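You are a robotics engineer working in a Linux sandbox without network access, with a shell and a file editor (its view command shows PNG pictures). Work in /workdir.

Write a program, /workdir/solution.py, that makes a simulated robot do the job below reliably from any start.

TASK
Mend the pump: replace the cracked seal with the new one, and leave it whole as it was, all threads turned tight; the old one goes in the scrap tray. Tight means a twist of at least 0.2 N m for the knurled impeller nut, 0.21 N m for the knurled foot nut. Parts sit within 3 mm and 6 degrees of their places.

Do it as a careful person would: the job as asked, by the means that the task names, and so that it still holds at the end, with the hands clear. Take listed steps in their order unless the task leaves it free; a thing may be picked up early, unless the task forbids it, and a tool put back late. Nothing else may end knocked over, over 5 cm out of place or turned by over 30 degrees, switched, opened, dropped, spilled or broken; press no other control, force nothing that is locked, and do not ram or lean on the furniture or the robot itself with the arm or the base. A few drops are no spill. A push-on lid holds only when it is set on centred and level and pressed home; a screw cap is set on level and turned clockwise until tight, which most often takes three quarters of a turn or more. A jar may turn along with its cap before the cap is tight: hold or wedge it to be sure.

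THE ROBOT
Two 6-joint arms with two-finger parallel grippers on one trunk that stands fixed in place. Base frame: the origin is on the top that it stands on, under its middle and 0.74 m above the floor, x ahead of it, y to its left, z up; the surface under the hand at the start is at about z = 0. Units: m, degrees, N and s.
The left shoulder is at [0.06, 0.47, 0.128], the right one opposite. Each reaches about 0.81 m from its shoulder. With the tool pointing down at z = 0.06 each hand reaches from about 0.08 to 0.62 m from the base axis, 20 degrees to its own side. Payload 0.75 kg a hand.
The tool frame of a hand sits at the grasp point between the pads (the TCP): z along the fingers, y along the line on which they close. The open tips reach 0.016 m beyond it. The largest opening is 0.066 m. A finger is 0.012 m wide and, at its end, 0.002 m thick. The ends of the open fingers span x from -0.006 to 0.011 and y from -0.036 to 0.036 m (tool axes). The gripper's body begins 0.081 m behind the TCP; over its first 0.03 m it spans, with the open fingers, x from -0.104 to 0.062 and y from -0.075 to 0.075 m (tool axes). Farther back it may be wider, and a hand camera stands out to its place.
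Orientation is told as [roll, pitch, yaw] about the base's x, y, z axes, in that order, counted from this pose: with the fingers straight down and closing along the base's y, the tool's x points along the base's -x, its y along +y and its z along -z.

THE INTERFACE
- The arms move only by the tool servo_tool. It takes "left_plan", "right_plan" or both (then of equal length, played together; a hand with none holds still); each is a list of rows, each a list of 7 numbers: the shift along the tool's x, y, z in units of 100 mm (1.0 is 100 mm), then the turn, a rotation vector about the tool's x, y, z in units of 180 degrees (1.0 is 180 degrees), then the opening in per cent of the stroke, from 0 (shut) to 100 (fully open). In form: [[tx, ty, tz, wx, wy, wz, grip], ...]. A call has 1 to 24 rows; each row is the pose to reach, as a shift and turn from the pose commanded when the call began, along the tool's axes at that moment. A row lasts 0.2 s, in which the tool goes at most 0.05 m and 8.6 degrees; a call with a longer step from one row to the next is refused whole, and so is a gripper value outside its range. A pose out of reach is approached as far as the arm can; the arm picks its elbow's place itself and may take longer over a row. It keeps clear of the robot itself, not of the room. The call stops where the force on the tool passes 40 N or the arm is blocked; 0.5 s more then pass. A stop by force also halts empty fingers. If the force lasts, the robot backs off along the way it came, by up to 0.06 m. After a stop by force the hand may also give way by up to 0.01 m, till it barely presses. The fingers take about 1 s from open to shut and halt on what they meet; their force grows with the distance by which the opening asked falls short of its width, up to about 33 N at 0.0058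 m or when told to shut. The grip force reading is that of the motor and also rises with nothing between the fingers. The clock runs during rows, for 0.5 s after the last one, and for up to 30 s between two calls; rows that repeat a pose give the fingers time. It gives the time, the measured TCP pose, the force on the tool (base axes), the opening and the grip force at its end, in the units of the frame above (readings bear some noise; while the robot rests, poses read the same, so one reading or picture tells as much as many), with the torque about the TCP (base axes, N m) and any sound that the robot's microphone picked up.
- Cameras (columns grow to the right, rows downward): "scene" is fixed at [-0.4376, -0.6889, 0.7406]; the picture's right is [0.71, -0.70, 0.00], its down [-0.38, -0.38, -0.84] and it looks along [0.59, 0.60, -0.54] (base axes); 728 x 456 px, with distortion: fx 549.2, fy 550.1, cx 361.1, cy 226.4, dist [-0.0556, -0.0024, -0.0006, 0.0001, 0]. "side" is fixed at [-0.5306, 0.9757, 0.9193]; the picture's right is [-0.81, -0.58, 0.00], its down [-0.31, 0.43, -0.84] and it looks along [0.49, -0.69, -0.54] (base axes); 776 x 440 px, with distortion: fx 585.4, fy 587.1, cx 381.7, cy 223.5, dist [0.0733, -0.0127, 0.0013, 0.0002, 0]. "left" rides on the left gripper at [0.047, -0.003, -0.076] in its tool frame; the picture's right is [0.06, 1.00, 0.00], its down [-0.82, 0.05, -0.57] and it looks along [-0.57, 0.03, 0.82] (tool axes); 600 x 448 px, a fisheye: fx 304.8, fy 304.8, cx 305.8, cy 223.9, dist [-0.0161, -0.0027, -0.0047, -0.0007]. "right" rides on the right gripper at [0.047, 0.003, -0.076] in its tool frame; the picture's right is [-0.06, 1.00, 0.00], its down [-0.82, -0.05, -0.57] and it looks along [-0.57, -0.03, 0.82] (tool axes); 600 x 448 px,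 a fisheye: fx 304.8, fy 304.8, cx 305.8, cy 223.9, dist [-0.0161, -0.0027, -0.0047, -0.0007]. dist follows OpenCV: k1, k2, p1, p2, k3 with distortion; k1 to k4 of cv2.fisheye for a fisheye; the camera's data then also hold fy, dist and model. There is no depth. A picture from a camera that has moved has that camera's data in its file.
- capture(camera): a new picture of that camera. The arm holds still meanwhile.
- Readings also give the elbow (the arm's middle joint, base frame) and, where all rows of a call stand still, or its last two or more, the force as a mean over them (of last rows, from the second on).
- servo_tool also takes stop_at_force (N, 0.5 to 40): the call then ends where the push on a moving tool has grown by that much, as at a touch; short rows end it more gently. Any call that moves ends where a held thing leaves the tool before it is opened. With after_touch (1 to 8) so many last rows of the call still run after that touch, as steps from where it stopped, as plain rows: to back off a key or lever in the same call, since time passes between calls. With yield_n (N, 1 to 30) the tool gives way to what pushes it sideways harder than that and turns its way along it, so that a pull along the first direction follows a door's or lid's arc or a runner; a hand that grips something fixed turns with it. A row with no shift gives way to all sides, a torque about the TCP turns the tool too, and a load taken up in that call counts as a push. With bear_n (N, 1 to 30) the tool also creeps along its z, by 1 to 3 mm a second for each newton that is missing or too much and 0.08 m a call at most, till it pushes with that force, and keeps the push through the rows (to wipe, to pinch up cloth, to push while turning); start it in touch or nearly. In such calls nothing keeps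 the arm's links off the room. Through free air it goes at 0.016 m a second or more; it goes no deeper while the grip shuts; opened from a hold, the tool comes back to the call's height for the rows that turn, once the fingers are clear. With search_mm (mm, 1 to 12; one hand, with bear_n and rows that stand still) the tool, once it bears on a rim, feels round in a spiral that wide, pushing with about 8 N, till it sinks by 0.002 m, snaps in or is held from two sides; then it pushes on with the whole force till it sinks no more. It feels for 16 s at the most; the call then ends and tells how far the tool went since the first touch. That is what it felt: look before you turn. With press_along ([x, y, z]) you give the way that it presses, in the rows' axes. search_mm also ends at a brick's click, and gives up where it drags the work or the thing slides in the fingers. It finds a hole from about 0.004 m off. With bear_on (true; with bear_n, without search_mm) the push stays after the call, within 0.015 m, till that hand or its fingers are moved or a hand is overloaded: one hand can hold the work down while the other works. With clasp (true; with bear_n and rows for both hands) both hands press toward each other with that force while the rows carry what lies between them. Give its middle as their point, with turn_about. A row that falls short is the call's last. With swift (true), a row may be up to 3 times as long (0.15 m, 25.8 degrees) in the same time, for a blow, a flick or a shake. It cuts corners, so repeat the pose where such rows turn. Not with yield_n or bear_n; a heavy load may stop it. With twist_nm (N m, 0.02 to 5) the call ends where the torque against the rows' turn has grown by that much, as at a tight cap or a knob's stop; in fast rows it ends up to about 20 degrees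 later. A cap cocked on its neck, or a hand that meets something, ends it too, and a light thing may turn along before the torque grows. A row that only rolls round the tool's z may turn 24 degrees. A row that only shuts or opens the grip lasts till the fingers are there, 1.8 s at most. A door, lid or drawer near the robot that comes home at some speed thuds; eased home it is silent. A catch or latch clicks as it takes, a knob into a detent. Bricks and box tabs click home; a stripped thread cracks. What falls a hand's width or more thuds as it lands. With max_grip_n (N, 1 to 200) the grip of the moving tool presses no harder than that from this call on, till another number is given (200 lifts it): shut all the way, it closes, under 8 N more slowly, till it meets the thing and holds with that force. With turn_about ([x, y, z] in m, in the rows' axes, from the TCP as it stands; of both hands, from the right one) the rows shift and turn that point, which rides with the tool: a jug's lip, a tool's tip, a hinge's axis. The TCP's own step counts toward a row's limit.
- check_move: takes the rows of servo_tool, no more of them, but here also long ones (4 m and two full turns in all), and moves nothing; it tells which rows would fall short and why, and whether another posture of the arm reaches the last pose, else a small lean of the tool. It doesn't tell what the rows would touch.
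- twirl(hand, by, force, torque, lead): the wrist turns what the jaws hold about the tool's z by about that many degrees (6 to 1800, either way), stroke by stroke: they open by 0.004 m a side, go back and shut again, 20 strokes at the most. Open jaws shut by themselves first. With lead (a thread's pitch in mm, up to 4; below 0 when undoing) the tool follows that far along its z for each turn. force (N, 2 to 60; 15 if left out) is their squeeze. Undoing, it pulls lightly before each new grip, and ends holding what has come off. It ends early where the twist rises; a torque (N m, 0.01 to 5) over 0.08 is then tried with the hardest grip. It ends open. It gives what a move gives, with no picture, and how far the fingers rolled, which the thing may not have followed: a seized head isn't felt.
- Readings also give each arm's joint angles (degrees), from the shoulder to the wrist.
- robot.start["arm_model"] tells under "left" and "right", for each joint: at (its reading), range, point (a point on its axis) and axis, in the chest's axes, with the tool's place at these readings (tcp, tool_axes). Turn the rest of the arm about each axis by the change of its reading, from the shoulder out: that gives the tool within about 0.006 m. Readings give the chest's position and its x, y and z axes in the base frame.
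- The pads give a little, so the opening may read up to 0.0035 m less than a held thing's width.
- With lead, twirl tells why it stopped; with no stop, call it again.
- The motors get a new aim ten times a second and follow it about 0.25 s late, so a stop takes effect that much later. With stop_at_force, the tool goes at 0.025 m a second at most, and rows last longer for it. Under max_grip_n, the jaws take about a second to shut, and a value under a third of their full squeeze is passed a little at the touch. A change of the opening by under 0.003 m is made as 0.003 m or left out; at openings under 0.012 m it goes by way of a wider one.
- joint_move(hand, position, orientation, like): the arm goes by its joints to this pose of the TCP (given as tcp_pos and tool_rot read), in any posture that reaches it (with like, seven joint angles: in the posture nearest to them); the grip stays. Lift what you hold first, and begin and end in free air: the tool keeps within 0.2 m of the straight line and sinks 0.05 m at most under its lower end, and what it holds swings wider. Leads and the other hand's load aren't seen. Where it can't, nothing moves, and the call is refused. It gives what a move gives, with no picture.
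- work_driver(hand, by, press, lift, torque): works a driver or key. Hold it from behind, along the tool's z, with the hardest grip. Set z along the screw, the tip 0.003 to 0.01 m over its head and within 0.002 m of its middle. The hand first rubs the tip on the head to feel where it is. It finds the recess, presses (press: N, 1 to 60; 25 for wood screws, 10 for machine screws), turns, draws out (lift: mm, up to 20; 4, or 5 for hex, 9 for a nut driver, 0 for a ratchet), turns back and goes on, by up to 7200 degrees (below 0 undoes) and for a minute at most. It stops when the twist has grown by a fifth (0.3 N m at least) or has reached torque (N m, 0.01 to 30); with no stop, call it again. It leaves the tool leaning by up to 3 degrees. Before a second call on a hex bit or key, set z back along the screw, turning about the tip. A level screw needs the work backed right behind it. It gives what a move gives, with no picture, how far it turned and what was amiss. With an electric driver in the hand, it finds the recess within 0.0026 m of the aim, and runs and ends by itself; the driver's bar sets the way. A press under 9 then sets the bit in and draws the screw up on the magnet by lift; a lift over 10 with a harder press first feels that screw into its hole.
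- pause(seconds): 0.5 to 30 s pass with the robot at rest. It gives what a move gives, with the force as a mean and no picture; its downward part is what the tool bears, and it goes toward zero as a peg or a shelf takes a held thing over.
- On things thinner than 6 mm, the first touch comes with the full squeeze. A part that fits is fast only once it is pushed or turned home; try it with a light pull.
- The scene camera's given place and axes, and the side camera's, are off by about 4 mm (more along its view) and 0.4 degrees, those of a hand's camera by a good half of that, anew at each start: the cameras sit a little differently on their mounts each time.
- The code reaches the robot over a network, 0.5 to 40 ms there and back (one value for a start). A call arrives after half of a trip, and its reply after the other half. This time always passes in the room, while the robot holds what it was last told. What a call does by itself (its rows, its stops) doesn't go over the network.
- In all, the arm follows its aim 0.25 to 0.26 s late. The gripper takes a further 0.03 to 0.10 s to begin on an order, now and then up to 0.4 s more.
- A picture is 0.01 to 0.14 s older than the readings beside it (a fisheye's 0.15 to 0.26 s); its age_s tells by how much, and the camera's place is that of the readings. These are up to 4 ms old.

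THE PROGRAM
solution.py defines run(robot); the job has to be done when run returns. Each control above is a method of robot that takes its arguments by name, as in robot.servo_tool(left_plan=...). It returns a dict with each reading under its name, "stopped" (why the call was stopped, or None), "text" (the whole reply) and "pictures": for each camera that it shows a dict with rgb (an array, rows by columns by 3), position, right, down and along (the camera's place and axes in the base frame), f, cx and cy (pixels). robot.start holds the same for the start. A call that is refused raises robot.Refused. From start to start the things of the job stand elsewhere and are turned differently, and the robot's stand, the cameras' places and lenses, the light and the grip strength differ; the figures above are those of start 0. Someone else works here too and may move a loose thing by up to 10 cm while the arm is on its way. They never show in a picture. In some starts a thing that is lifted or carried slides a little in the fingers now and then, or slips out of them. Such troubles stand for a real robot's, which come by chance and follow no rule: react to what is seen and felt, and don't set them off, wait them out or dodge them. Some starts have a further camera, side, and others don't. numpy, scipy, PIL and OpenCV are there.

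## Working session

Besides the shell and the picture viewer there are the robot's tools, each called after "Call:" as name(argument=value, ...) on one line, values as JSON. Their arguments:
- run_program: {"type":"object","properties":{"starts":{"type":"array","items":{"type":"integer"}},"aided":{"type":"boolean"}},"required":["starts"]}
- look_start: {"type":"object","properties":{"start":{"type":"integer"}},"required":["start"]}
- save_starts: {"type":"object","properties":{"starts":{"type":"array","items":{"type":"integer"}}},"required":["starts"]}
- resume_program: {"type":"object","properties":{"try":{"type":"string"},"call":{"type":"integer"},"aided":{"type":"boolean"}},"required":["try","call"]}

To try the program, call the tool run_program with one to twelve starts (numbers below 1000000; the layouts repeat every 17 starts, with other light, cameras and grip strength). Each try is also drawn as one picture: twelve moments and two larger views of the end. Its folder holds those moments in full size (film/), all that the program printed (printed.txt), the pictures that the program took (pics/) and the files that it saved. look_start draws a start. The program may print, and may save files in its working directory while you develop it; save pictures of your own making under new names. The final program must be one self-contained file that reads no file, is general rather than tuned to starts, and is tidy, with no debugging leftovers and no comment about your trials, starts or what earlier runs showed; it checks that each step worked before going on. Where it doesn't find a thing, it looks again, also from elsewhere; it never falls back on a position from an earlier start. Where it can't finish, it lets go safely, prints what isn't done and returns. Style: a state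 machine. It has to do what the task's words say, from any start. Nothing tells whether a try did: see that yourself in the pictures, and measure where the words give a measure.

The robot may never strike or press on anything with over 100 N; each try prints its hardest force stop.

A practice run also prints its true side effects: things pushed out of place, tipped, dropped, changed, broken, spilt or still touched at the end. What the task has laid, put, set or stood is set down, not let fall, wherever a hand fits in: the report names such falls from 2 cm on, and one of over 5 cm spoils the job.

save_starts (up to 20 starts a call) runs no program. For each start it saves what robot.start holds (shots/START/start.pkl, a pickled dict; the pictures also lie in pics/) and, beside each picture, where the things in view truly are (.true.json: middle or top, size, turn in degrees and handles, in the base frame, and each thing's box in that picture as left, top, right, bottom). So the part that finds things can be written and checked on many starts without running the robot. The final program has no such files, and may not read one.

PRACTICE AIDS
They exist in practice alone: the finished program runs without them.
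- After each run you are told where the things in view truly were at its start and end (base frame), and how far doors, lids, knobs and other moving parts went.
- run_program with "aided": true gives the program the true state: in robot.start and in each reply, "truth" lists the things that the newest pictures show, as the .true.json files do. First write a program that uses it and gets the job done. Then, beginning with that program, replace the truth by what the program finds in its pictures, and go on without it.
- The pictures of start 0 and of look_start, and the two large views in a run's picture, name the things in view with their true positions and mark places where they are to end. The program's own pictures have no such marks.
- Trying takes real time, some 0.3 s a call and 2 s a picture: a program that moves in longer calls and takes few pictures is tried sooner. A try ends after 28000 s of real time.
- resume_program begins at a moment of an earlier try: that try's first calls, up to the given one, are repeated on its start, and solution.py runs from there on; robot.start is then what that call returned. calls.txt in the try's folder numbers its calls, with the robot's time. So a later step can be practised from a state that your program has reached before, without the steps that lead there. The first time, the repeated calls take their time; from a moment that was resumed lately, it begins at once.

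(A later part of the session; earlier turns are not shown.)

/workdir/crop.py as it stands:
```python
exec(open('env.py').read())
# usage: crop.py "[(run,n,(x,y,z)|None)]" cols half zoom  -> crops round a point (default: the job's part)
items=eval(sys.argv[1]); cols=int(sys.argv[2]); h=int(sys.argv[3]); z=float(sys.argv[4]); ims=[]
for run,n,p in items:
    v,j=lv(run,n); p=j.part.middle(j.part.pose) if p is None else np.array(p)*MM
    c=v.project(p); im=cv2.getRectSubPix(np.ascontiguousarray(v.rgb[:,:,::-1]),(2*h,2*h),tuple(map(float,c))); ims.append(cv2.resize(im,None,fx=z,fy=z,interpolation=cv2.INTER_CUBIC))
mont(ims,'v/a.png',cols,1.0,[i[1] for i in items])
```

Call:
run_program(starts=[1001,1002,1003,1004,1005,1006,1007,1008,1009,1010,1011,1012], aided=true)

```text
start 1001: the program ran to its end; ended at 1653 s after 1143 calls; force stops 0; side effects: none; picture: runs/032_start1001/film.png
truly, at the start (base frame, m): new seal middle [0.006, -0.195, 0.007], turned 39.0 degrees; suction plate middle [0.145, 0.1, 0.134], turned -90.0 degrees; strainer basket middle [0.145, 0.1, 0.15], turned -90.0 degrees; stud spacer middle [0.145, 0.166, 0.137], turned -90.0 degrees; stud spacer middle [0.145, 0.034, 0.137], turned -90.0 degrees; knurled foot nut middle [0.145, 0.166, 0.161], turned -90.0 degrees; knurled foot nut middle [0.145, 0.034, 0.161], turned -90.0 degrees; scrap tray top [0.175, -0.111, 0.008], turned 70.0 degrees; drainage pump leaflet middle [0.381, 0.384, 0.133], turned -69.0 degrees
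truly, at the end (base frame, m): suction plate middle [0.144, 0.099, 0.134], turned -90.0 degrees; strainer basket middle [0.152, 0.108, 0.156], turned -82.0 degrees; stud spacer middle [0.146, 0.166, 0.137], turned -88.0 degrees; stud spacer middle [0.144, 0.033, 0.137], turned -83.0 degrees; knurled foot nut middle [0.36, 0.055, 0.013], turned -159.0 degrees; knurled foot nut middle [0.02, 0.204, 0.013], turned 165.0 degrees; cracked seal middle [0.172, -0.09, 0.015], turned 146.0 degrees; scrap tray top [0.175, -0.111, 0.008], turned 70.0 degrees; drainage pump leaflet middle [0.381, 0.384, 0.133], turned -69.0 degrees
fetch: no hand gets at the new seal
park: test drop of the suction plate
lift_off: test drop of the impeller
fit: test drop of the impeller nut
impeller nut: tightened to 0.33 N m
fetch: the suction plate is not where it was
fit: the spacer does not go down
fit: test drop of the strainer
search: the strainer is nowhere to be seen
UNDONE 3 troubles 7 t 1653 real 1924

start 1002: the program ran to its end; ended at 1142 s after 757 calls; force stops 0; side effects: none; picture: runs/032_start1002/film.png
truly, at the start (base frame, m): new seal middle [0.119, -0.145, 0.007], turned 159.0 degrees; suction plate middle [0.145, 0.05, 0.134], turned -90.0 degrees; strainer basket middle [0.145, 0.05, 0.15], turned -90.0 degrees; stud spacer middle [0.145, 0.116, 0.137], turned -90.0 degrees; stud spacer middle [0.145, -0.016, 0.137], turned -90.0 degrees; knurled foot nut middle [0.145, 0.116, 0.161], turned -90.0 degrees; knurled foot nut middle [0.145, -0.016, 0.161], turned -90.0 degrees; scrap tray top [0.22, -0.21, 0.008], turned -90.0 degrees; scrap tray middle [0.22, -0.21, 0.022], turned -90.0 degrees; drainage pump leaflet middle [0.443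, 0.346, 0.133], turned -100.0 degrees
truly, at the end (base frame, m): new seal middle [0.145, 0.049, 0.103], turned 159.0 degrees; open impeller middle [0.143, 0.088, 0.137], turned 114.0 degrees; suction plate middle [0.251, 0.325, 0.01], turned -63.0 degrees; strainer basket middle [0.167, 0.227, 0.02], turned 25.0 degrees; stud spacer middle [0.048, 0.178, 0.007], turned 164.0 degrees; stud spacer middle [0.202, -0.073, 0.007], turned 116.0 degrees; knurled foot nut middle [0.247, 0.167, 0.013], turned -154.0 degrees; knurled foot nut middle [0.351, -0.166, 0.013], turned 155.0 degrees; knurled impeller nut middle [0.268, 0.214, 0.007], turned -146.0 degrees; cracked seal middle [0.221, -0.21, 0.015], turned 53.0 degrees; scrap tray top [0.22, -0.21, 0.008], turned -90.0 degrees; drainage pump leaflet middle [0.443, 0.346, 0.133], turned -100.0 degrees; scrap tray middle [0.22, -0.21, 0.022], turned -90.0 degrees
park: test drop of the suction plate
scrap: test drop of the cracked seal
fit: test drop of the impeller
search: the impeller is nowhere to be seen
UNDONE 8 troubles 3 t 1142 real 1281

start 1003: the program ran to its end; ended at 587 s after 288 calls; force stops 0; side effects: none; picture: runs/032_start1003/film.png
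truly, at the start (base frame, m): new seal middle [0.129, -0.019, 0.007], turned -75.0 degrees; suction plate middle [0.095, 0.1, 0.134], turned -90.0 degrees; strainer basket middle [0.095, 0.1, 0.15], turned -90.0 degrees; stud spacer middle [0.095, 0.034, 0.137], turned -90.0 degrees; knurled foot nut middle [0.095, 0.166, 0.161], turned -90.0 degrees; knurled foot nut middle [0.095, 0.034, 0.161], turned -90.0 degrees; scrap tray top [0.06, -0.172, 0.008], turned 178.0 degrees; drainage pump leaflet middle [0.334, 0.3, 0.133], turned -96.0 degrees
truly, at the end (base frame, m): new seal middle [0.129, -0.019, 0.007], turned -75.0 degrees; suction plate middle [0.095, 0.1, 0.134], turned -90.0 degrees; strainer basket middle [0.095, 0.1, 0.15], turned -90.0 degrees; stud spacer middle [0.095, 0.034, 0.137], turned -90.0 degrees; knurled foot nut middle [0.095, 0.166, 0.161], turned -90.0 degrees; knurled foot nut middle [0.177, 0.117, 0.014], turned -171.0 degrees; scrap tray top [0.06, -0.172, 0.008], turned 178.0 degrees; drainage pump leaflet middle [0.334, 0.3, 0.133], turned -96.0 degrees
park: test drop of the foot nut
search: the foot nut is nowhere to be seen
UNDONE 3 troubles 1 t 587 real 791

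start 1004: the program ran to its end; ended at 1086 s after 762 calls; force stops 0; side effects: none; picture: runs/032_start1004/film.png
truly, at the start (base frame, m): new seal middle [0.1, -0.162, 0.007], turned 75.0 degrees; suction plate middle [0.145, 0.0, 0.134], turned -90.0 degrees; strainer basket middle [0.145, 0.0, 0.15], turned -90.0 degrees; stud spacer middle [0.145, 0.066, 0.137], turned -90.0 degrees; stud spacer middle [0.145, -0.066, 0.137], turned -90.0 degrees; knurled foot nut middle [0.145, 0.066, 0.161], turned -90.0 degrees; knurled foot nut middle [0.145, -0.066, 0.161], turned -90.0 degrees; scrap tray top [0.22, -0.26, 0.008], turned -90.0 degrees; drainage pump leaflet middle [0.51, 0.341, 0.133], turned -89.0 degrees; scrap tray middle [0.22, -0.26, 0.022], turned -90.0 degrees
truly, at the end (base frame, m): new seal middle [0.081, -0.149, 0.014], turned 117.0 degrees; open impeller middle [0.239, 0.279, 0.012], turned -57.0 degrees; suction plate middle [0.31, 0.129, 0.01], turned -113.0 degrees; strainer basket middle [0.179, 0.169, 0.02], turned 22.0 degrees; stud spacer middle [0.118, 0.248, 0.007], turned -88.0 degrees; stud spacer middle [0.302, -0.069, 0.007], turned -129.0 degrees; knurled foot nut middle [0.078, 0.184, 0.013], turned 151.0 degrees; knurled foot nut middle [0.351, -0.15, 0.013], turned 153.0 degrees; knurled impeller nut middle [0.338, 0.259, 0.007], turned -141.0 degrees; cracked seal middle [0.223, -0.259, 0.015], turned -104.0 degrees; scrap tray top [0.22, -0.26, 0.008], turned -90.0 degrees; drainage pump leaflet middle [0.51, 0.341, 0.133], turned -89.0 degrees; scrap tray middle [0.22, -0.26, 0.022], turned -90.0 degrees
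park: test drop of the spacer
lift_off: test drop of the cracked seal
fit: test drop of the new seal
fetch: the new seal is not where it was
UNDONE 9 troubles 4 t 1086 real 1226

start 1005: the program ran to its end; ended at 1599 s after 1190 calls; force stops 0; side effects: none; picture: runs/032_start1005/film.png
truly, at the start (base frame, m): new seal middle [0.115, -0.084, 0.007], turned 142.0 degrees; suction plate middle [0.145, 0.05, 0.134], turned -90.0 degrees; strainer basket middle [0.145, 0.05, 0.15], turned -90.0 degrees; stud spacer middle [0.145, 0.116, 0.137], turned -90.0 degrees; stud spacer middle [0.145, -0.016, 0.137], turned -90.0 degrees; knurled foot nut middle [0.145, 0.116, 0.161], turned -90.0 degrees; knurled foot nut middle [0.145, -0.016, 0.161], turned -90.0 degrees; scrap tray top [0.22, -0.21, 0.008], turned -90.0 degrees; scrap tray middle [0.22, -0.21, 0.022], turned -90.0 degrees; drainage pump leaflet middle [0.587, 0.233, 0.133], turned -92.0 degrees
truly, at the end (base frame, m): suction plate middle [0.146, 0.05, 0.134], turned -90.0 degrees; strainer basket middle [0.145, 0.05, 0.15], turned -90.0 degrees; stud spacer middle [0.146, 0.116, 0.137], turned -115.0 degrees; stud spacer middle [0.144, -0.017, 0.137], turned -89.0 degrees; knurled foot nut middle [0.145, 0.116, 0.161], turned -26.0 degrees; knurled foot nut middle [0.145, -0.016, 0.161], turned 177.0 degrees; cracked seal middle [0.221, -0.21, 0.015], turned 22.0 degrees; scrap tray top [0.22, -0.21, 0.008], turned -90.0 degrees; scrap tray middle [0.22, -0.21, 0.022], turned -90.0 degrees; drainage pump leaflet middle [0.587, 0.233, 0.133], turned -92.0 degrees
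lift_off: test drop of the cracked seal
impeller nut: tightened to 0.36 N m
fit: test drop of the spacer
foot nut: tightened to 0.36 N m
fit: test drop of the foot nut
fetch: stopped in row 1 (right hand): the force on the tool changed by as much as was asked; the commanded pose now lies on the row's line, as far along as the tool got
fetch: the foot nut is not where it was
foot nut: tightened to 0.41 N m
UNDONE 0 troubles 5 t 1599 real 1886

start 1006: the program ran to its end; ended at 877 s after 491 calls; force stops 0; side effects: none; picture: runs/032_start1006/film.png
truly, at the start (base frame, m): new seal middle [0.042, -0.161, 0.007], turned -124.0 degrees; suction plate middle [0.145, 0.0, 0.134], turned -90.0 degrees; strainer basket middle [0.145, 0.0, 0.15], turned -90.0 degrees; stud spacer middle [0.145, 0.066, 0.137], turned -90.0 degrees; stud spacer middle [0.145, -0.066, 0.137], turned -90.0 degrees; knurled foot nut middle [0.145, 0.066, 0.161], turned -90.0 degrees; knurled foot nut middle [0.145, -0.066, 0.161], turned -90.0 degrees; scrap tray top [0.176, -0.213, 0.008], turned -80.0 degrees; scrap tray middle [0.176, -0.213, 0.022], turned -80.0 degrees; drainage pump leaflet middle [0.517, 0.208, 0.133], turned -90.0 degrees
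truly, at the end (base frame, m): new seal middle [0.042, -0.161, 0.007], turned -124.0 degrees; open impeller middle [0.145, 0.0, 0.122], turned -90.0 degrees; suction plate middle [0.243, 0.189, 0.014], turned 17.0 degrees; strainer basket middle [0.165, 0.192, 0.02], turned 39.0 degrees; stud spacer middle [0.092, 0.21, 0.007], turned -66.0 degrees; stud spacer middle [0.367, -0.158, 0.007], turned 95.0 degrees; knurled foot nut middle [0.234, 0.27, 0.013], turned 170.0 degrees; knurled foot nut middle [0.295, -0.151, 0.013], turned 132.0 degrees; knurled impeller nut middle [0.145, 0.0, 0.141], turned -90.0 degrees; scrap tray top [0.176, -0.213, 0.008], turned -80.0 degrees; drainage pump leaflet middle [0.517, 0.208, 0.133], turned -90.0 degrees; scrap tray middle [0.176, -0.213, 0.022], turned -80.0 degrees
park: test drop of the suction plate
search: the suction plate is nowhere to be seen
UNDONE 8 troubles 1 t 877 real 1094

start 1007: the program ran to its end; ended at 1109 s after 666 calls; force stops 0; side effects: none; picture: runs/032_start1007/film.png
truly, at the start (base frame, m): new seal middle [0.065, -0.202, 0.007], turned 114.0 degrees; suction plate middle [0.145, 0.05, 0.134], turned -90.0 degrees; strainer basket middle [0.145, 0.05, 0.15], turned -90.0 degrees; stud spacer middle [0.145, 0.116, 0.137], turned -90.0 degrees; stud spacer middle [0.145, -0.016, 0.137], turned -90.0 degrees; knurled foot nut middle [0.145, 0.116, 0.161], turned -90.0 degrees; knurled foot nut middle [0.145, -0.016, 0.161], turned -90.0 degrees; scrap tray top [0.22, -0.21, 0.008], turned -90.0 degrees; scrap tray middle [0.22, -0.21, 0.022], turned -90.0 degrees; drainage pump leaflet middle [0.417, 0.267, 0.133], turned -101.0 degrees
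truly, at the end (base frame, m): new seal middle [0.065, -0.202, 0.007], turned 114.0 degrees; open impeller middle [0.004, 0.131, 0.012], turned 126.0 degrees; suction plate middle [0.135, 0.207, 0.01], turned 46.0 degrees; strainer basket middle [0.244, 0.309, 0.02], turned -71.0 degrees; stud spacer middle [0.257, 0.138, 0.007], turned 17.0 degrees; stud spacer middle [0.2, -0.08, 0.007], turned 115.0 degrees; knurled foot nut middle [0.094, 0.279, 0.013], turned 173.0 degrees; knurled foot nut middle [0.352, -0.136, 0.013], turned -109.0 degrees; knurled impeller nut middle [0.226, 0.178, 0.007], turned -103.0 degrees; cracked seal middle [0.174, 0.046, 0.11], turned -151.0 degrees; scrap tray top [0.22, -0.21, 0.008], turned -90.0 degrees; drainage pump leaflet middle [0.417, 0.267, 0.133], turned -101.0 degrees; scrap tray middle [0.22, -0.21, 0.022], turned -90.0 degrees
park: test drop of the strainer
park: test drop of the cracked seal
fetch: no hand gets at the cracked seal
search: the cracked seal is nowhere to be seen
UNDONE 10 troubles 3 t 1109 real 1347

start 1008: the program ran to its end; ended at 1458 s after 1120 calls; force stops 0; side effects: none; picture: runs/032_start1008/film.png
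truly, at the start (base frame, m): new seal middle [0.124, 0.033, 0.007], turned 28.0 degrees; suction plate middle [0.145, 0.15, 0.134], turned -90.0 degrees; strainer basket middle [0.145, 0.15, 0.15], turned -90.0 degrees; stud spacer middle [0.145, 0.216, 0.137], turned -90.0 degrees; stud spacer middle [0.145, 0.084, 0.137], turned -90.0 degrees; knurled foot nut middle [0.145, 0.216, 0.161], turned -90.0 degrees; knurled foot nut middle [0.145, 0.084, 0.161], turned -90.0 degrees; scrap tray top [0.22, -0.11, 0.008], turned -90.0 degrees; drainage pump leaflet middle [0.547, 0.376, 0.133], turned -97.0 degrees
truly, at the end (base frame, m): suction plate middle [0.144, 0.149, 0.134], turned -90.0 degrees; strainer basket middle [0.145, 0.15, 0.15], turned -90.0 degrees; stud spacer middle [0.145, 0.216, 0.137], turned -91.0 degrees; stud spacer middle [0.145, 0.084, 0.137], turned -91.0 degrees; knurled foot nut middle [0.145, 0.216, 0.161], turned -18.0 degrees; knurled foot nut middle [0.145, 0.084, 0.161], turned -48.0 degrees; cracked seal middle [0.222, -0.072, 0.015], turned 55.0 degrees; scrap tray top [0.22, -0.11, 0.008], turned -90.0 degrees; drainage pump leaflet middle [0.547, 0.376, 0.133], turned -97.0 degrees
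park: test drop of the new seal
fit: test drop of the impeller
impeller nut: tightened to 0.38 N m
fit: test drop of the spacer
fit: test drop of the foot nut
foot nut: tightened to 0.33 N m
foot nut: tightened to 0.35 N m
UNDONE 0 troubles 4 t 1458 real 1647

start 1009: the program ran to its end; ended at 1020 s after 648 calls; force stops 0; side effects: none; picture: runs/032_start1009/film.png
truly, at the start (base frame, m): new seal middle [0.011, -0.202, 0.007], turned -144.0 degrees; suction plate middle [0.145, 0.1, 0.134], turned -90.0 degrees; strainer basket middle [0.145, 0.1, 0.15], turned -90.0 degrees; stud spacer middle [0.145, 0.166, 0.137], turned -90.0 degrees; stud spacer middle [0.145, 0.034, 0.137], turned -90.0 degrees; knurled foot nut middle [0.145, 0.166, 0.161], turned -90.0 degrees; knurled foot nut middle [0.145, 0.034, 0.161], turned -90.0 degrees; scrap tray top [0.179, -0.095, 0.008], turned 76.0 degrees; drainage pump leaflet middle [0.6, 0.321, 0.133], turned -75.0 degrees; scrap tray middle [0.179, -0.095, 0.022], turned 76.0 degrees
truly, at the end (base frame, m): new seal middle [0.011, -0.202, 0.007], turned -144.0 degrees; open impeller middle [0.273, 0.261, 0.012], turned -114.0 degrees; suction plate middle [0.191, 0.265, 0.01], turned 34.0 degrees; strainer basket middle [0.309, 0.184, 0.02], turned 15.0 degrees; stud spacer middle [0.071, 0.246, 0.007], turned 136.0 degrees; stud spacer middle [0.332, 0.066, 0.007], turned -78.0 degrees; knurled foot nut middle [0.392, 0.247, 0.013], turned -132.0 degrees; knurled foot nut middle [0.291, 0.337, 0.013], turned -126.0 degrees; knurled impeller nut middle [0.372, 0.107, 0.007], turned -153.0 degrees; cracked seal middle [0.145, 0.1, 0.103], turned -90.0 degrees; scrap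 tray top [0.179, -0.095, 0.008], turned 76.0 degrees; drainage pump leaflet middle [0.6, 0.321, 0.133], turned -75.0 degrees
park: test drop of the spacer
park: test drop of the impeller
search: the impeller is nowhere to be seen
UNDONE 10 troubles 2 t 1020 real 1264

start 1010: the program ran to its end; ended at 1429 s after 770 calls; force stops 0; side effects: none; picture: runs/032_start1010/film.png
truly, at the start (base frame, m): new seal middle [0.245, -0.016, 0.007], turned 109.0 degrees; suction plate middle [0.145, 0.1, 0.134], turned -90.0 degrees; strainer basket middle [0.145, 0.1, 0.15], turned -90.0 degrees; stud spacer middle [0.145, 0.166, 0.137], turned -90.0 degrees; stud spacer middle [0.145, 0.034, 0.137], turned -90.0 degrees; knurled foot nut middle [0.145, 0.166, 0.161], turned -90.0 degrees; knurled foot nut middle [0.145, 0.034, 0.161], turned -90.0 degrees; scrap tray top [0.22, -0.16, 0.008], turned -90.0 degrees; drainage pump leaflet middle [0.431, 0.428, 0.133], turned -87.0 degrees; scrap tray middle [0.22, -0.16, 0.022], turned -90.0 degrees
truly, at the end (base frame, m): new seal middle [0.245, -0.016, 0.007], turned 109.0 degrees; suction plate middle [0.145, 0.1, 0.134], turned -90.0 degrees; strainer basket middle [0.319, 0.123, 0.02], turned -24.0 degrees; stud spacer middle [0.299, 0.371, 0.008], turned 51.0 degrees; stud spacer middle [0.401, 0.144, 0.007], turned -145.0 degrees; knurled foot nut middle [0.02, 0.208, 0.013], turned 168.0 degrees; knurled foot nut middle [0.281, 0.355, 0.013], turned 151.0 degrees; knurled impeller nut middle [0.145, 0.1, 0.141], turned -90.0 degrees; scrap tray top [0.22, -0.16, 0.008], turned -90.0 degrees; drainage pump leaflet middle [0.431, 0.428, 0.133], turned -87.0 degrees
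park: test drop of the spacer
fetch: no hand gets at the spacer
fetch: no hand gets at the spacer
fetch: no hand gets at the spacer
fetch: the spacer is not where it was
search: the spacer is nowhere to be seen
UNDONE 7 troubles 5 t 1428 real 1674

start 1011: the program ran to its end; ended at 1825 s after 1198 calls; force stops 0; side effects: none; picture: runs/032_start1011/film.png
truly, at the start (base frame, m): new seal middle [0.072, -0.084, 0.007], turned -12.0 degrees; suction plate middle [0.095, 0.1, 0.134], turned -90.0 degrees; strainer basket middle [0.095, 0.1, 0.15], turned -90.0 degrees; stud spacer middle [0.095, 0.166, 0.137], turned -90.0 degrees; stud spacer middle [0.095, 0.034, 0.137], turned -90.0 degrees; knurled foot nut middle [0.095, 0.166, 0.161], turned -90.0 degrees; knurled foot nut middle [0.095, 0.034, 0.161], turned -90.0 degrees; scrap tray top [0.17, -0.16, 0.008], turned -90.0 degrees; drainage pump leaflet middle [0.362, 0.467, 0.133], turned -109.0 degrees
truly, at the end (base frame, m): open impeller middle [0.095, 0.1, 0.122], turned -91.0 degrees; suction plate middle [0.094, 0.099, 0.134], turned -90.0 degrees; strainer basket middle [0.269, 0.207, 0.02], turned 6.0 degrees; stud spacer middle [0.094, 0.166, 0.137], turned -96.0 degrees; stud spacer middle [0.094, 0.034, 0.137], turned -89.0 degrees; knurled foot nut middle [0.304, 0.062, 0.013], turned -154.0 degrees; knurled foot nut middle [0.203, 0.243, 0.013], turned 145.0 degrees; knurled impeller nut middle [0.095, 0.1, 0.141], turned -35.0 degrees; cracked seal middle [0.174, -0.156, 0.015], turned 59.0 degrees; scrap tray top [0.17, -0.16, 0.008], turned -90.0 degrees; drainage pump leaflet middle [0.362, 0.467, 0.133], turned -109.0 degrees
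impeller nut: tightened to 0.32 N m
fit: test drop of the suction plate
fit: test drop of the spacer
fit: test drop of the strainer
fetch: the strainer is not where it was
search: the strainer is nowhere to be seen
UNDONE 3 troubles 4 t 1825 real 2179

start 1012: the program ran to its end; ended at 1634 s after 1221 calls; force stops 1, the hardest at 62 N; side effects: none; picture: runs/032_start1012/film.png
truly, at the start (base frame, m): new seal middle [0.091, 0.1, 0.007], turned 52.0 degrees; suction plate middle [0.145, 0.0, 0.134], turned -90.0 degrees; strainer basket middle [0.145, 0.0, 0.15], turned -90.0 degrees; stud spacer middle [0.145, 0.066, 0.137], turned -90.0 degrees; stud spacer middle [0.145, -0.066, 0.137], turned -90.0 degrees; knurled foot nut middle [0.145, 0.066, 0.161], turned -90.0 degrees; knurled foot nut middle [0.145, -0.066, 0.161], turned -90.0 degrees; scrap tray top [0.22, -0.26, 0.008], turned -90.0 degrees; drainage pump leaflet middle [0.479, 0.178, 0.133], turned -97.0 degrees; scrap tray middle [0.22, -0.26, 0.022], turned -90.0 degrees
truly, at the end (base frame, m): suction plate middle [0.144, 0.0, 0.134], turned -90.0 degrees; strainer basket middle [0.144, 0.0, 0.15], turned -90.0 degrees; stud spacer middle [0.144, 0.066, 0.137], turned 67.0 degrees; stud spacer middle [0.146, -0.066, 0.137], turned -89.0 degrees; knurled foot nut middle [0.145, 0.066, 0.161], turned -65.0 degrees; knurled foot nut middle [0.145, -0.066, 0.161], turned -125.0 degrees; cracked seal middle [0.222, -0.26, 0.015], turned -89.0 degrees; scrap tray top [0.22, -0.26, 0.008], turned -90.0 degrees; scrap tray middle [0.22, -0.26, 0.022], turned -90.0 degrees; drainage pump leaflet middle [0.479, 0.178, 0.133], turned -97.0 degrees
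park: test drop of the strainer
scrap: test drop of the cracked seal
park: test drop of the new seal
fetch: the new seal is not where it was
fit: test drop of the impeller nut
tighten: stopped in row 6 (left hand): the force on the tool passed its limit at 62 N (the readings are from after the stop); the commanded pose is now the measured one
impeller nut: tightened to 0.38 N m
fit: test drop of the spacer
fit: test drop of the foot nut
foot nut: tightened to 0.39 N m
foot nut: tightened to 0.38 N m
UNDONE 0 troubles 8 t 1634 real 1961
```

```bash
cd /workdir; for s in 1001 1002 1003 1004 1006 1007 1009 1010 1011; do echo "--- $s"; tac runs/032_start$s/log.txt | awk '{print} /SLIP/{exit}' | tac | grep -E "SLIP|TRUTH|find|PRINT" | cut -c1-140 | awk '!s[substr($0,13)]++' | head -9; done
```

```text
--- 1001
 985   1315 SLIP strainer FIT [148.  89. 185.] across
 986   1315   TRUTH scene strainer basket [0.152, 0.108, 0.156] [0.154, 0.092, 0.039] {'tilt': 8}
 987   1315   TRUTH side strainer basket [0.152, 0.108, 0.156] [0.154, 0.092, 0.039] {'tilt': 8}
 987   1315 PRINT fit: test drop of the strainer
1140   1648 PRINT search: the strainer is nowhere to be seen
1141   1653 PRINT UNDONE 3 troubles 7 t 1653 real 1924
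--- 1002
 597    854 SLIP impeller FIT [150.  55. 181.] across
 598    854   TRUTH scene open impeller [0.143, 0.088, 0.137] [0.076, 0.076, 0.024] {'tilt': 131}
 598    854   TRUTH scene knurled impeller nut [0.268, 0.214, 0.007] [0.026, 0.026, 0.014] {'tilt': 0}
 599    854   TRUTH side open impeller [0.143, 0.088, 0.137] [0.076, 0.076, 0.024] {'tilt': 131}
 599    854   TRUTH side knurled impeller nut [0.268, 0.214, 0.007] [0.026, 0.026, 0.014] {'tilt': 0}
 599    854 PRINT fit: test drop of the impeller
 754   1140 PRINT search: the impeller is nowhere to be seen
 755   1142 PRINT UNDONE 8 troubles 3 t 1142 real 1281
--- 1003
 133    229 SLIP foot nut PARK [166. 248. 205.] across
 134    229   TRUTH scene knurled foot nut [0.095, 0.166, 0.161] [0.028, 0.028, 0.026] {'tilt': 0}
 134    229   TRUTH scene knurled foot nut [0.177, 0.117, 0.014] [0.028, 0.028, 0.026] {'tilt': 88}
 135    229   TRUTH side knurled foot nut [0.095, 0.166, 0.161] [0.028, 0.028, 0.026] {'tilt': 0}
 135    229   TRUTH side knurled foot nut [0.177, 0.117, 0.014] [0.028, 0.028, 0.026] {'tilt': 88}
 135    229 PRINT park: test drop of the foot nut
 192    371     find foot nut 192 [184. 121.  16.] 180 0.76 0.70 clutter 0.21
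 232    461     find foot nut 232 [191. 116.  16.] 158 0.68 0.59 clutter 0.18
 285    578 PRINT search: the foot nut is nowhere to be seen
--- 1004
 531    754 SLIP new seal FIT [  98. -157.  192.] rise
 532    754   TRUTH scene new seal [0.124, -0.17, 0.007] [0.03, 0.03, 0.014] {'tilt': 180}
 532    754   TRUTH scene cracked seal [0.223, -0.259, 0.015] [0.03, 0.03, 0.014] {'tilt': 0}
 533    754   TRUTH side new seal [0.124, -0.17, 0.007] [0.03, 0.03, 0.014] {'tilt': 180}
 533    754   TRUTH side cracked seal [0.223, -0.259, 0.015] [0.03, 0.03, 0.014] {'tilt': 0}
 533    754 PRINT fit: test drop of the new seal
 540    763     find new seal 540 [ 123. -169.    6.] 180 0.79 0.76 clutter 0.00
 544    774     find new seal 544 [ 122. -169.    7.] 180 0.77 0.76 clutter 0.00
 548    780 PRINT fetch: the new seal is not where it was
--- 1006
 348    564 SLIP suction plate PARK [279.  97. 189.] across
 349    564   TRUTH scene suction plate [0.243, 0.189, 0.014] [0.154, 0.104, 0.02] {'tilt': 169}
 350    564   TRUTH side suction plate [0.243, 0.189, 0.014] [0.154, 0.104, 0.02] {'tilt': 169}
 350    564 PRINT park: test drop of the suction plate
 488    873 PRINT search: the suction plate is nowhere to be seen
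 489    877 PRINT UNDONE 8 troubles 1 t 877 real 1094
--- 1007
 481    729 SLIP cracked seal PARK [172.  41. 179.] across
 482    729   TRUTH scene new seal [0.065, -0.202, 0.007] [0.03, 0.03, 0.014] {'tilt': 0}
 482    729   TRUTH scene cracked seal [0.174, 0.046, 0.11] [0.03, 0.03, 0.014] {'tilt': 90}
 483    729   TRUTH side new seal [0.065, -0.202, 0.007] [0.03, 0.03, 0.014] {'tilt': 0}
 483    729   TRUTH side cracked seal [0.174, 0.046, 0.11] [0.03, 0.03, 0.014] {'tilt': 90}
 483    729 PRINT park: test drop of the cracked seal
 498    748     find cracked seal 498 [168.  47. 110.] 90 0.90 0.88 clutter 1.00
 502    755     find cracked seal 502 [170.  48. 112.] 90 0.94 0.70 clutter 0.99
 502    755 PRINT fetch: no hand gets at the cracked seal
--- 1009
 493    774 SLIP impeller PARK [198. 153. 182.] across
 494    774   TRUTH scene open impeller [0.273, 0.261, 0.012] [0.076, 0.076, 0.024] {'tilt': 180}
 494    774   TRUTH scene knurled impeller nut [0.372, 0.107, 0.007] [0.026, 0.026, 0.014] {'tilt': 0}
 495    774   TRUTH side open impeller [0.273, 0.261, 0.012] [0.076, 0.076, 0.024] {'tilt': 180}
 495    774   TRUTH side knurled impeller nut [0.372, 0.107, 0.007] [0.026, 0.026, 0.014] {'tilt': 0}
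 495    774 PRINT park: test drop of the impeller
 645   1016 PRINT search: the impeller is nowhere to be seen
 646   1020 PRINT UNDONE 10 troubles 2 t 1020 real 1264
--- 1010
 294    446 SLIP spacer PARK [202. 135. 194.] across
 295    446   TRUTH scene stud spacer [0.299, 0.371, 0.008] [0.018, 0.018, 0.014] {'tilt': 90}
 295    446   TRUTH scene stud spacer [0.401, 0.144, 0.007] [0.018, 0.018, 0.014] {'tilt': 0}
 296    446   TRUTH side stud spacer [0.299, 0.371, 0.008] [0.018, 0.018, 0.014] {'tilt': 90}
 296    446   TRUTH side stud spacer [0.401, 0.144, 0.007] [0.018, 0.018, 0.014] {'tilt': 0}
 296    446 PRINT park: test drop of the spacer
 360    592     find spacer 360 [296. 373.  10.] 80 0.97 0.83 clutter 0.04
 364    602     find spacer 364 [297. 376.  11.] 90 0.75 0.72 clutter 0.03
 364    602 PRINT fetch: no hand gets at the spacer
--- 1011
 894   1207 SLIP strainer FIT [108. 104. 187.] across
 895   1207   TRUTH scene strainer basket [0.269, 0.207, 0.02] [0.154, 0.092, 0.039] {'tilt': 180}
 896   1207   TRUTH side strainer basket [0.269, 0.207, 0.02] [0.154, 0.092, 0.039] {'tilt': 180}
 896   1207 PRINT fit: test drop of the strainer
 954   1329     find strainer 954 [259. 213.  20.] 0 0.61 0.48 clutter 0.03
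1038   1509     find strainer 1038 [265. 209.  24.] 0 0.65 0.60 clutter 0.03
1044   1518     find strainer 1044 [266. 201.  20.] 9 0.57 0.50 clutter 0.02
1050   1528 PRINT fetch: the strainer is not where it was
1195   1818 PRINT search: the strainer is nowhere to be seen
```

```bash
cd /workdir && grep -h SLIP runs/032_*/log.txt | awk '{print $NF}' | sort | uniq -c; grep -B32 -A22 "PRINT tighten: stopped" runs/032_start1012/log.txt | cut -c1-150; grep -B12 -A14 "no hand gets" runs/032_start1001/log.txt | cut -c1-150
```

```text
     12 across
     21 rise
 666    909     fit ['BODY'] sup 0.82/0.78 n 349 0.0 0.2 -0.1 -0.0 0.0 -0.1
 669    912     settle 0.0 -0.0 -0.7 -0.1 -0.0 0.4
 670    912     push 0.2 0.1 1.7 -0.1 -0.0 0.2 z 168.6 F [ 1.  -6.4  3.5]
 671    913     push 0.1 0.4 2.2 -0.0 -0.1 -0.1 z 166.9 F [ 1.4 -6.8  3.8]
 672    914     push -0.3 0.0 0.2 -0.2 -0.0 -0.3 z 162.7 F [ 1.2 -7.2  3.2]
 673    915     push -0.2 -0.2 1.9 -0.3 0.0 -0.3 z 162.2 F [ 1.  -5.9  3.9]
 674    916     push 0.2 0.0 3.1 -0.3 0.0 -0.2 z 161.2 F [  3.2 -11.8   8.7]
 675    917     push 0.2 0.1 5.3 -0.4 -0.1 -0.2 z 161.2 F [ 2.9 -8.8 10.3]
 675    917 == SCREW_DOWN impeller nut [1130s]
 676    920     roll 320 -> 161 T 0.01 w 24.2 [147.4   3.3 159.6] [ 1.4 -3.9  5.1]
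 677    921     push -0.3 0.6 -4.5 0.3 0.1 -0.2 z 161.1 F [ -2.7  11.5 -25.8]
 683    930     settle -0.8 0.4 -1.0 -0.4 0.2 -0.0
 684    931     shut w 24.4 z 159.7 grip 32.6 [-1.1 10.6 -1.5]
 685    935     roll 320 -> 160 T 0.02 w 24.4 [147.    4.  158.7] [ 0.9 -0.7  1.1]
 691    943     settle 1.1 -0.2 0.5 0.0 -0.3 0.3
 692    945     shut w 24.6 z 160.2 grip 32.9 [-1.4  8.   0.1]
 693    948     roll 320 -> 160 T 0.09 w 24.6 [147.4   3.7 158.8] [-2.  10.3 -0.1]
 697    955     settle -0.4 -0.9 -2.1 -0.1 0.1 -0.2
 698    956     shut w 24.2 z 156.2 grip 33.0 [ 0.9 -3.  -0.2]
 699    960     roll 320 -> 160 T 0.02 w 24.2 [147.9   2.6 155.3] [ 0.   3.9 -3. ]
 702    965     settle -0.1 -0.1 1.1 0.3 0.3 0.2
 703    967     shut w 24.9 z 158.0 grip 32.6 [-1.   6.5  0.5]
 704    970     roll 320 -> 159 T 0.03 w 24.9 [147.2   4.  157.3] [ 0.6 -0.8 -0.1]
 709    978     settle 0.4 -0.4 -0.1 -0.0 0.0 0.1
 710    979     shut w 24.9 z 156.2 grip 33.3 [ 1.8 -6.   0.5]
 711    983     roll 320 -> 160 T 0.01 w 24.9 [147.4   3.1 154.9] [  2.6 -10.9   1.8]
 713    988     settle 0.4 -0.1 0.4 -0.0 -0.1 -0.0
 714    989     shut w 24.9 z 155.6 grip 33.3 [  3.7 -13.5   0.9]
 715    992    !! servo_tool stopped in row 14 (left hand): the torque grew by the amount asked; the commanded pose is now the measured one
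 715    992     roll 320 -> 102 T -0.07 w 24.2 [147.3   3.4 154.7] [ 0.3 -2.4  0.9]
 715    992 == TIGHTEN impeller nut [1204s]
 717    996    !! servo_tool stopped in row 6 (left hand): the force on the tool passed its limit at 62 N (the readings are from after the stop); the 
 717    996 PRINT tighten: stopped in row 6 (left hand): the force on the tool passed its limit at 62 N (the readings are from after the stop); the co
 717    996 == RECOVER impeller nut [1208s]
 719    997     push -3.4 7.7 -4.7 0.2 0.2 -0.0 z 176.0 F [ 0.6 -1.9 -5. ]
 719    997 == SCREW_DOWN impeller nut [1210s]
 726   1008   look left [149.   6. 175.] rolled -158 tilt 0
 726   1008     fit ['BODY'] sup 0.87/0.83 n 452 0.3 0.1 0.1 -0.1 -0.0 -0.0
 729   1011     settle -0.3 -0.2 -1.2 0.2 -0.5 -0.1
 730   1012     shut w 24.9 z 153.8 grip 32.9 [-1.1 10.4 -1.6]
 731   1013     push 0.1 0.0 2.2 0.0 -0.0 0.0 z 153.8 F [ 1.  -7.2  8.6]
 732   1014     push 0.1 0.1 4.3 -0.3 -0.0 0.1 z 153.7 F [ 2.1 -5.8 12.2]
 733   1016    !! servo_tool stopped in row 5 (left hand): the torque grew by the amount asked; the commanded pose is now the measured one
 733   1016     roll 320 -> -86 T -0.12 w 24.9 [147.7   3.4 153.5] [-0.5  2.6 -0.1]
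 733   1016 == TIGHTEN impeller nut [1233s]
 737   1020     twist 0.05
 737   1020     settle -0.0 0.8 0.2 -0.3 -0.6 -0.0
 738   1021     shut w 24.2 z 154.4 grip 33.0 [-0.4 -0.3  0.4]
 739   1022     roll 3 -> -31 T 0.20 w 24.2 [148.    2.8 154.4] [-2.2  6.6 -3. ]
 740   1023     roll 3 -> -28 T 0.20 w 24.2 [148.    2.8 154.4] [-2.2  7.1 -3. ]
 741   1023     roll 3 -> -26 T 0.31 w 24.2 [148.    2.8 154.4] [-3.   7.5 -3.5]
 742   1024     roll 3 -> -23 T 0.32 w 24.2 [147.9   2.7 154.4] [-2.6  7.4 -3.5]
 743   1025     roll 3 -> -20 T 0.43 w 24.2 [147.9   2.7 154.4] [-3.1  7.4 -2.7]
 743   1025 PRINT impeller nut: tightened to 0.38 N m
 743   1025 == CHECK impeller nut [1245s]
 119    193     find new seal 119 [211. 166.  14.] 99 0.82 0.57 clutter 0.64
 123    204   look left [178. 233. 112.] rolled 1 tilt 30
 129    210   look left [315.  57. 138.] rolled 1 tilt 15
 129    210     find new seal 129 [211.  36.  22.] 71 0.91 0.90 clutter 0.57
 133    222   look left [225.  38. 181.] rolled 93 tilt 0
 137    225   look left [205.  59. 194.] rolled 96 tilt 0
 143    239   look left [-50. 261. 149.] rolled -96 tilt 1
 143    239     find new seal 143 [-67. 386.  15.] 90 0.43 0.13 clutter 0.05
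 143    239     find new seal 143 [-66. 192.  14.] 90 0.47 0.41 clutter 0.00
 148    253   look left [-75. 373. 175.] rolled 154 tilt 0
 148    253     find new seal 148 [-67. 393.  15.] 90 0.67 0.56 clutter 0.03
 148    253 == FETCH new seal [405s]
 148    253 PRINT fetch: no hand gets at the new seal
 148    253 == RECOVER new seal [405s]
 150    256     push -0.5 1.1 -0.2 0.0 -0.0 -0.3 z 205.4 F [-0.7  0.7 -7. ]
 150    256 == SEARCH new seal [407s]
 157    271   look right [   6. -129.  214.] rolled 1 tilt 3
 157    271     find new seal 157 [   3. -199.    8.] 0 0.95 0.92 clutter 0.00
 161    279   look right [ -14. -197.   93.] rolled 94 tilt 1
 161    279     find new seal 161 [   4. -197.    8.] 0 0.86 0.81 clutter 0.00
 161    279 == UNSCREW foot nut [432s]
 168    293   look left [145.  31. 199.] rolled 161 tilt 1
 168    293     fit ['BODY'] sup 0.80/0.79 n 419 -0.1 0.3 -0.1 0.1 0.1 0.1
 169    294     settle 0.1 0.3 -0.6 0.0 0.2 0.0
 170    296     shut w 26.5 z 176.6 grip 33.3 [-1.  -0.2 -0.3]
 171    297     roll -35 -> 127 T -0.09 w 26.5 [144.3  30.2 176.7] [-0.9  4.5 -0.2]
 172    298     twist -0.09
```

```bash
cd /workdir && tac runs/032_start1004/log.txt | awk '{print} /SLIP/{exit}' | tac | grep -v -E "push|settle" | cut -c1-120 | sed -n 8,140p
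```

```text
 536    758 == SEARCH new seal [915s]
 540    763   look right [  95. -180.  149.] rolled -0 tilt 0
 540    763     find new seal 540 [ 123. -169.    6.] 180 0.79 0.76 clutter 0.00
 544    774   look right [ 107. -168.   82.] rolled 93 tilt 1
 544    774     find new seal 544 [ 122. -169.    7.] 180 0.77 0.76 clutter 0.00
 544    774 == FETCH new seal [941s]
 548    780   look right [ 118. -175.   67.] rolled 131 tilt 51
 548    780     fit ['SEAL'] sup 0.57/0.49 n 115 1.6 -0.6 -0.1 -0.2 -0.1 -0.0
 548    780     fit ['SEAL'] sup 0.55/0.48 n 115 1.5 -0.6 -0.1 -0.2 -0.0 -0.0
 548    780     fit ['SEAL'] sup 0.60/0.54 n 114 2.7 0.2 -2.2 3.8 -7.2 0.0
 548    780 PRINT fetch: the new seal is not where it was
 548    780 == RECOVER new seal [947s]
 550    782 == SEARCH new seal [948s]
 554    788   look right [  50. -298.  197.] rolled 2 tilt 4
 558    796   look right [ -15. -143.  137.] rolled 96 tilt 14
 558    796     find new seal 558 [ 127. -171.   -0.] 180 0.70 0.64 clutter 0.03
 562    809   look right [ 141. -172.  125.] rolled -95 tilt 2
 562    809     find new seal 562 [ 122. -168.    4.] 180 0.68 0.62 clutter 0.00
 562    809 == FETCH new seal [986s]
 567    815   look right [ 114. -168.   56.] rolled -42 tilt 41
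 567    815     fit ['SEAL'] sup 0.83/0.82 n 124 1.0 -1.0 1.9 0.1 -0.1 0.0
 570    817   look right [ 114. -164.   36.] rolled -40 tilt 40
 570    817     fit ['SEAL'] sup 0.80/0.78 n 123 -0.3 0.0 0.3 -0.0 -0.1 0.0
 574    822     shut w 28.6 z 17.0 grip 33.0 [-2.1  5.3 -0.2]
 575    823 == PARK new seal [1001s]
 580    830   look right [  71. -155.   73.] rolled 125 tilt 45
 580    830     fit ['SEAL'] sup 0.90/0.89 n 121 1.1 0.1 1.9 0.1 2.6 0.0
 580    830     fit ['SEAL'] sup 0.86/0.84 n 121 1.0 0.1 2.0 0.0 3.4 0.0
 580    830     hold [ 5.8  0.1 11. ] tilt 142.0
 593    844   look right [  61. -152.   73.] rolled 129 tilt 48
 593    844     fit ['SEAL'] sup 0.72/0.62 n 119 0.8 -3.0 -0.0 0.1 -0.1 -0.6
 593    844 == FETCH new seal [1021s]
 599    849   look right [  80. -152.   72.] rolled 71 tilt 10
 599    849     fit ['SEAL'] sup 0.74/0.72 n 115 -0.5 0.4 0.2 -0.1 0.1 0.2
 602    852   look right [  80. -148.   47.] rolled 73 tilt 10
 602    852     fit ['SEAL'] sup 0.63/0.53 n 115 0.1 0.2 0.3 0.0 -0.0 0.3
 602    852     fit ['SEAL'] sup 0.63/0.53 n 115 0.1 0.2 0.3 0.0 -0.0 0.3
 602    852     fit ['SEAL'] sup 0.62/0.52 n 115 0.1 0.2 0.4 0.1 -0.2 0.3
 609    859     shut w 26.7 z 25.6 grip 33.0 [-0.4  6.   0.2]
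 610    860 == PARK new seal [1032s]
 615    866   look right [  78. -167.   74.] rolled -38 tilt 10
 615    866     fit ['SEAL'] sup 0.66/0.65 n 98 -0.8 0.1 0.2 0.0 -0.2 0.0
 615    866     fit ['SEAL'] sup 0.64/0.60 n 97 -0.9 0.1 0.3 0.1 -0.2 0.0
 615    866     hold [10.4  0.1 10.9] tilt 99.7
 628    879   look right [  82. -157.   75.] rolled -41 tilt 11
 628    879     fit ['SEAL'] sup 0.70/0.67 n 115 -0.7 0.2 -0.2 -0.2 -0.1 -0.8
 628    879 == FETCH new seal [1047s]
 632    882   look right [  78. -154.   77.] rolled -31 tilt 1
 632    882     fit ['SEAL'] sup 0.88/0.75 n 115 -0.1 -0.4 0.9 -0.1 -0.0 0.1
 635    885   look right [  81. -162.   48.] rolled -30 tilt 0
 635    885     fit ['SEAL'] sup 0.79/0.78 n 115 0.4 0.2 -0.3 -0.1 -0.1 -0.2
 638    889     shut w 26.5 z 25.6 grip 32.9 [0.1 0.1 0.5]
 639    890 == PARK new seal [1056s]
 642    894   look right [  73. -151.   74.] rolled -120 tilt 0
 642    894     fit ['SEAL'] sup 0.79/0.77 n 100 0.7 0.2 0.4 0.0 0.3 -0.0
 642    894     fit ['SEAL'] sup 0.80/0.78 n 100 0.7 0.2 0.4 0.0 0.3 -0.0
 642    894     hold [12.2  0.2 11.9] tilt 90.3
 653    906   look right [  74. -147.   74.] rolled -119 tilt 1
 653    906     fit ['SEAL'] sup 0.91/0.78 n 115 -0.8 0.9 1.4 -0.0 0.0 0.0
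 653    906 == FETCH new seal [1075s]
 660    916   look right [  69. -151.   77.] rolled 131 tilt 50
 660    916     fit ['SEAL'] sup 0.71/0.64 n 117 1.0 -1.4 -1.7 0.0 -0.0 0.1
 660    916 == FETCH new seal [1085s]
 667    928   look right [  83. -151.   72.] rolled -137 tilt 20
 667    928     fit ['SEAL'] sup 0.71/0.69 n 115 -1.1 1.7 0.7 -0.0 0.0 -0.1
 667    928 == FETCH new seal [1096s]
 674    940   look right [  74. -154.   70.] rolled 130 tilt 50
 674    940     fit ['SEAL'] sup 0.65/0.60 n 120 1.0 -1.6 -0.6 -0.0 0.0 0.2
 674    940     fit ['SEAL'] sup 0.67/0.61 n 120 1.0 -1.6 -0.6 -0.0 0.0 0.2
 674    940     fit ['SEAL'] sup 0.66/0.60 n 120 1.0 -1.6 -0.6 -0.0 0.1 0.1
 674    940 == FETCH new seal [1108s]
 681    952   look right [  83. -151.   73.] rolled -137 tilt 20
 681    952     fit ['SEAL'] sup 0.77/0.74 n 115 -1.1 1.5 0.7 0.0 -0.0 -0.2
 681    952 == FETCH new seal [1119s]
 688    964   look right [  71. -152.   72.] rolled 131 tilt 50
 688    964     fit ['SEAL'] sup 0.64/0.57 n 119 1.4 -1.4 -0.8 -0.0 0.0 -0.0
 688    964     fit ['SEAL'] sup 0.63/0.57 n 119 1.4 -1.4 -0.8 0.0 -0.0 0.0
 688    964     fit ['SEAL'] sup 0.68/0.66 n 122 1.7 -1.3 -0.7 -3.2 6.5 0.1
 688    964 == FETCH new seal [1130s]
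 695    975   look right [  80. -152.   70.] rolled -136 tilt 20
 695    975     fit ['SEAL'] sup 0.72/0.70 n 114 -1.3 1.7 0.8 -0.0 0.0 0.5
 695    975 == FETCH new seal [1143s]
 702    987   look right [  75. -152.   71.] rolled 130 tilt 50
 702    987     fit ['SEAL'] sup 0.66/0.62 n 119 1.5 -1.6 -1.0 0.0 -0.0 -0.5
 702    987     fit ['SEAL'] sup 0.66/0.62 n 119 1.4 -1.6 -0.9 0.0 -0.0 -0.5
 702    987     fit ['SEAL'] sup 0.66/0.62 n 119 1.5 -1.6 -1.0 0.0 -0.1 -0.5
 702    987 == FETCH new seal [1154s]
 709    999   look right [  83. -151.   72.] rolled -137 tilt 20
 709    999     fit ['SEAL'] sup 0.77/0.73 n 115 -1.6 1.2 0.9 0.0 -0.0 0.2
 709    999 == FETCH new seal [1165s]
 716   1010   look right [  75. -152.   72.] rolled 130 tilt 50
 716   1010     fit ['SEAL'] sup 0.66/0.62 n 118 1.4 -1.5 -0.6 0.0 -0.0 -0.1
 716   1010     fit ['SEAL'] sup 0.66/0.62 n 118 1.3 -1.5 -0.6 0.0 -0.0 -0.1
 716   1010     fit ['SEAL'] sup 0.66/0.62 n 118 1.3 -1.5 -0.6 0.0 -0.1 -0.1
 716   1010 == FETCH new seal [1175s]
 723   1022   look right [  83. -150.   70.] rolled -137 tilt 20
 723   1022     fit ['SEAL'] sup 0.79/0.76 n 115 -1.6 1.6 0.4 -0.0 0.0 -0.2
 723   1022 == FETCH new seal [1184s]
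 730   1034   look right [  72. -152.   71.] rolled 130 tilt 50
 730   1034     fit ['SEAL'] sup 0.66/0.59 n 119 1.5 -1.7 -0.3 0.0 -0.0 0.4
 730   1034     fit ['SEAL'] sup 0.68/0.61 n 119 1.4 -1.7 -0.3 0.0 -0.0 0.4
 730   1034     fit ['SEAL'] sup 0.65/0.62 n 120 1.6 -1.5 -0.3 -2.6 5.4 -1.6
 730   1034 == FETCH new seal [1193s]
 737   1046   look right [  82. -150.   72.] rolled -137 tilt 20
 737   1046     fit ['SEAL'] sup 0.77/0.72 n 115 -1.2 1.8 0.3 0.0 -0.0 -0.4
 737   1046 == FETCH new seal [1201s]
 744   1057   look right [  74. -153.   71.] rolled 130 tilt 50
 744   1057     fit ['SEAL'] sup 0.66/0.61 n 119 1.4 -1.7 -0.6 0.0 -0.0 0.2
 744   1057     fit ['SEAL'] sup 0.67/0.61 n 119 1.4 -1.7 -0.6 0.0 -0.0 0.2
 744   1057     fit ['SEAL'] sup 0.66/0.64 n 122 1.6 -1.4 -0.6 -2.6 5.4 -1.6
 744   1057 == FETCH new seal [1209s]
 751   1069   look right [  80. -151.   72.] rolled -137 tilt 20
 751   1069     fit ['SEAL'] sup 0.72/0.69 n 115 -1.5 1.7 0.8 0.0 -0.0 0.2
 751   1069 == FETCH new seal [1216s]
 758   1081   look right [  74. -152.   73.] rolled 130 tilt 50
 758   1081     fit ['SEAL'] sup 0.67/0.62 n 118 1.5 -1.7 -0.7 0.0 -0.0 -0.1
 758   1081     fit ['SEAL'] sup 0.68/0.62 n 118 1.5 -1.7 -0.7 0.0 -0.0 -0.1
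 758   1081     fit ['SEAL'] sup 0.65/0.60 n 122 2.1 -1.5 -0.7 -3.4 6.9 -0.4
 758   1081 == FETCH new seal [1224s]
 758   1081 == GIVE_UP new seal [1224s]
 758   1081 == WITHDRAW new seal [1224s]
 760   1086 PRINT UNDONE 9 troubles 4 t 1086 real 1226
 761   1086   TRUTH scene new seal [0.081, -0.149, 0.014] [0.03, 0.03, 0.014] {'tilt': 90}
 761   1086   TRUTH scene cracked seal [0.223, -0.259, 0.015] [0.03, 0.03, 0.014] {'tilt': 0}
 762   1086   TRUTH side new seal [0.081, -0.149, 0.014] [0.03, 0.03, 0.014] {'tilt': 90}
 762   1086   TRUTH side cracked seal [0.223, -0.259, 0.015] [0.03, 0.03, 0.014] {'tilt': 0}
```

```bash
cd /workdir && python3 crop.py "[('032_start1004',n,None) for n in (540,548,567,570,593,599,628,653,660,667,674,681)]" 6 60 2.5
```

```text
(no output)
```

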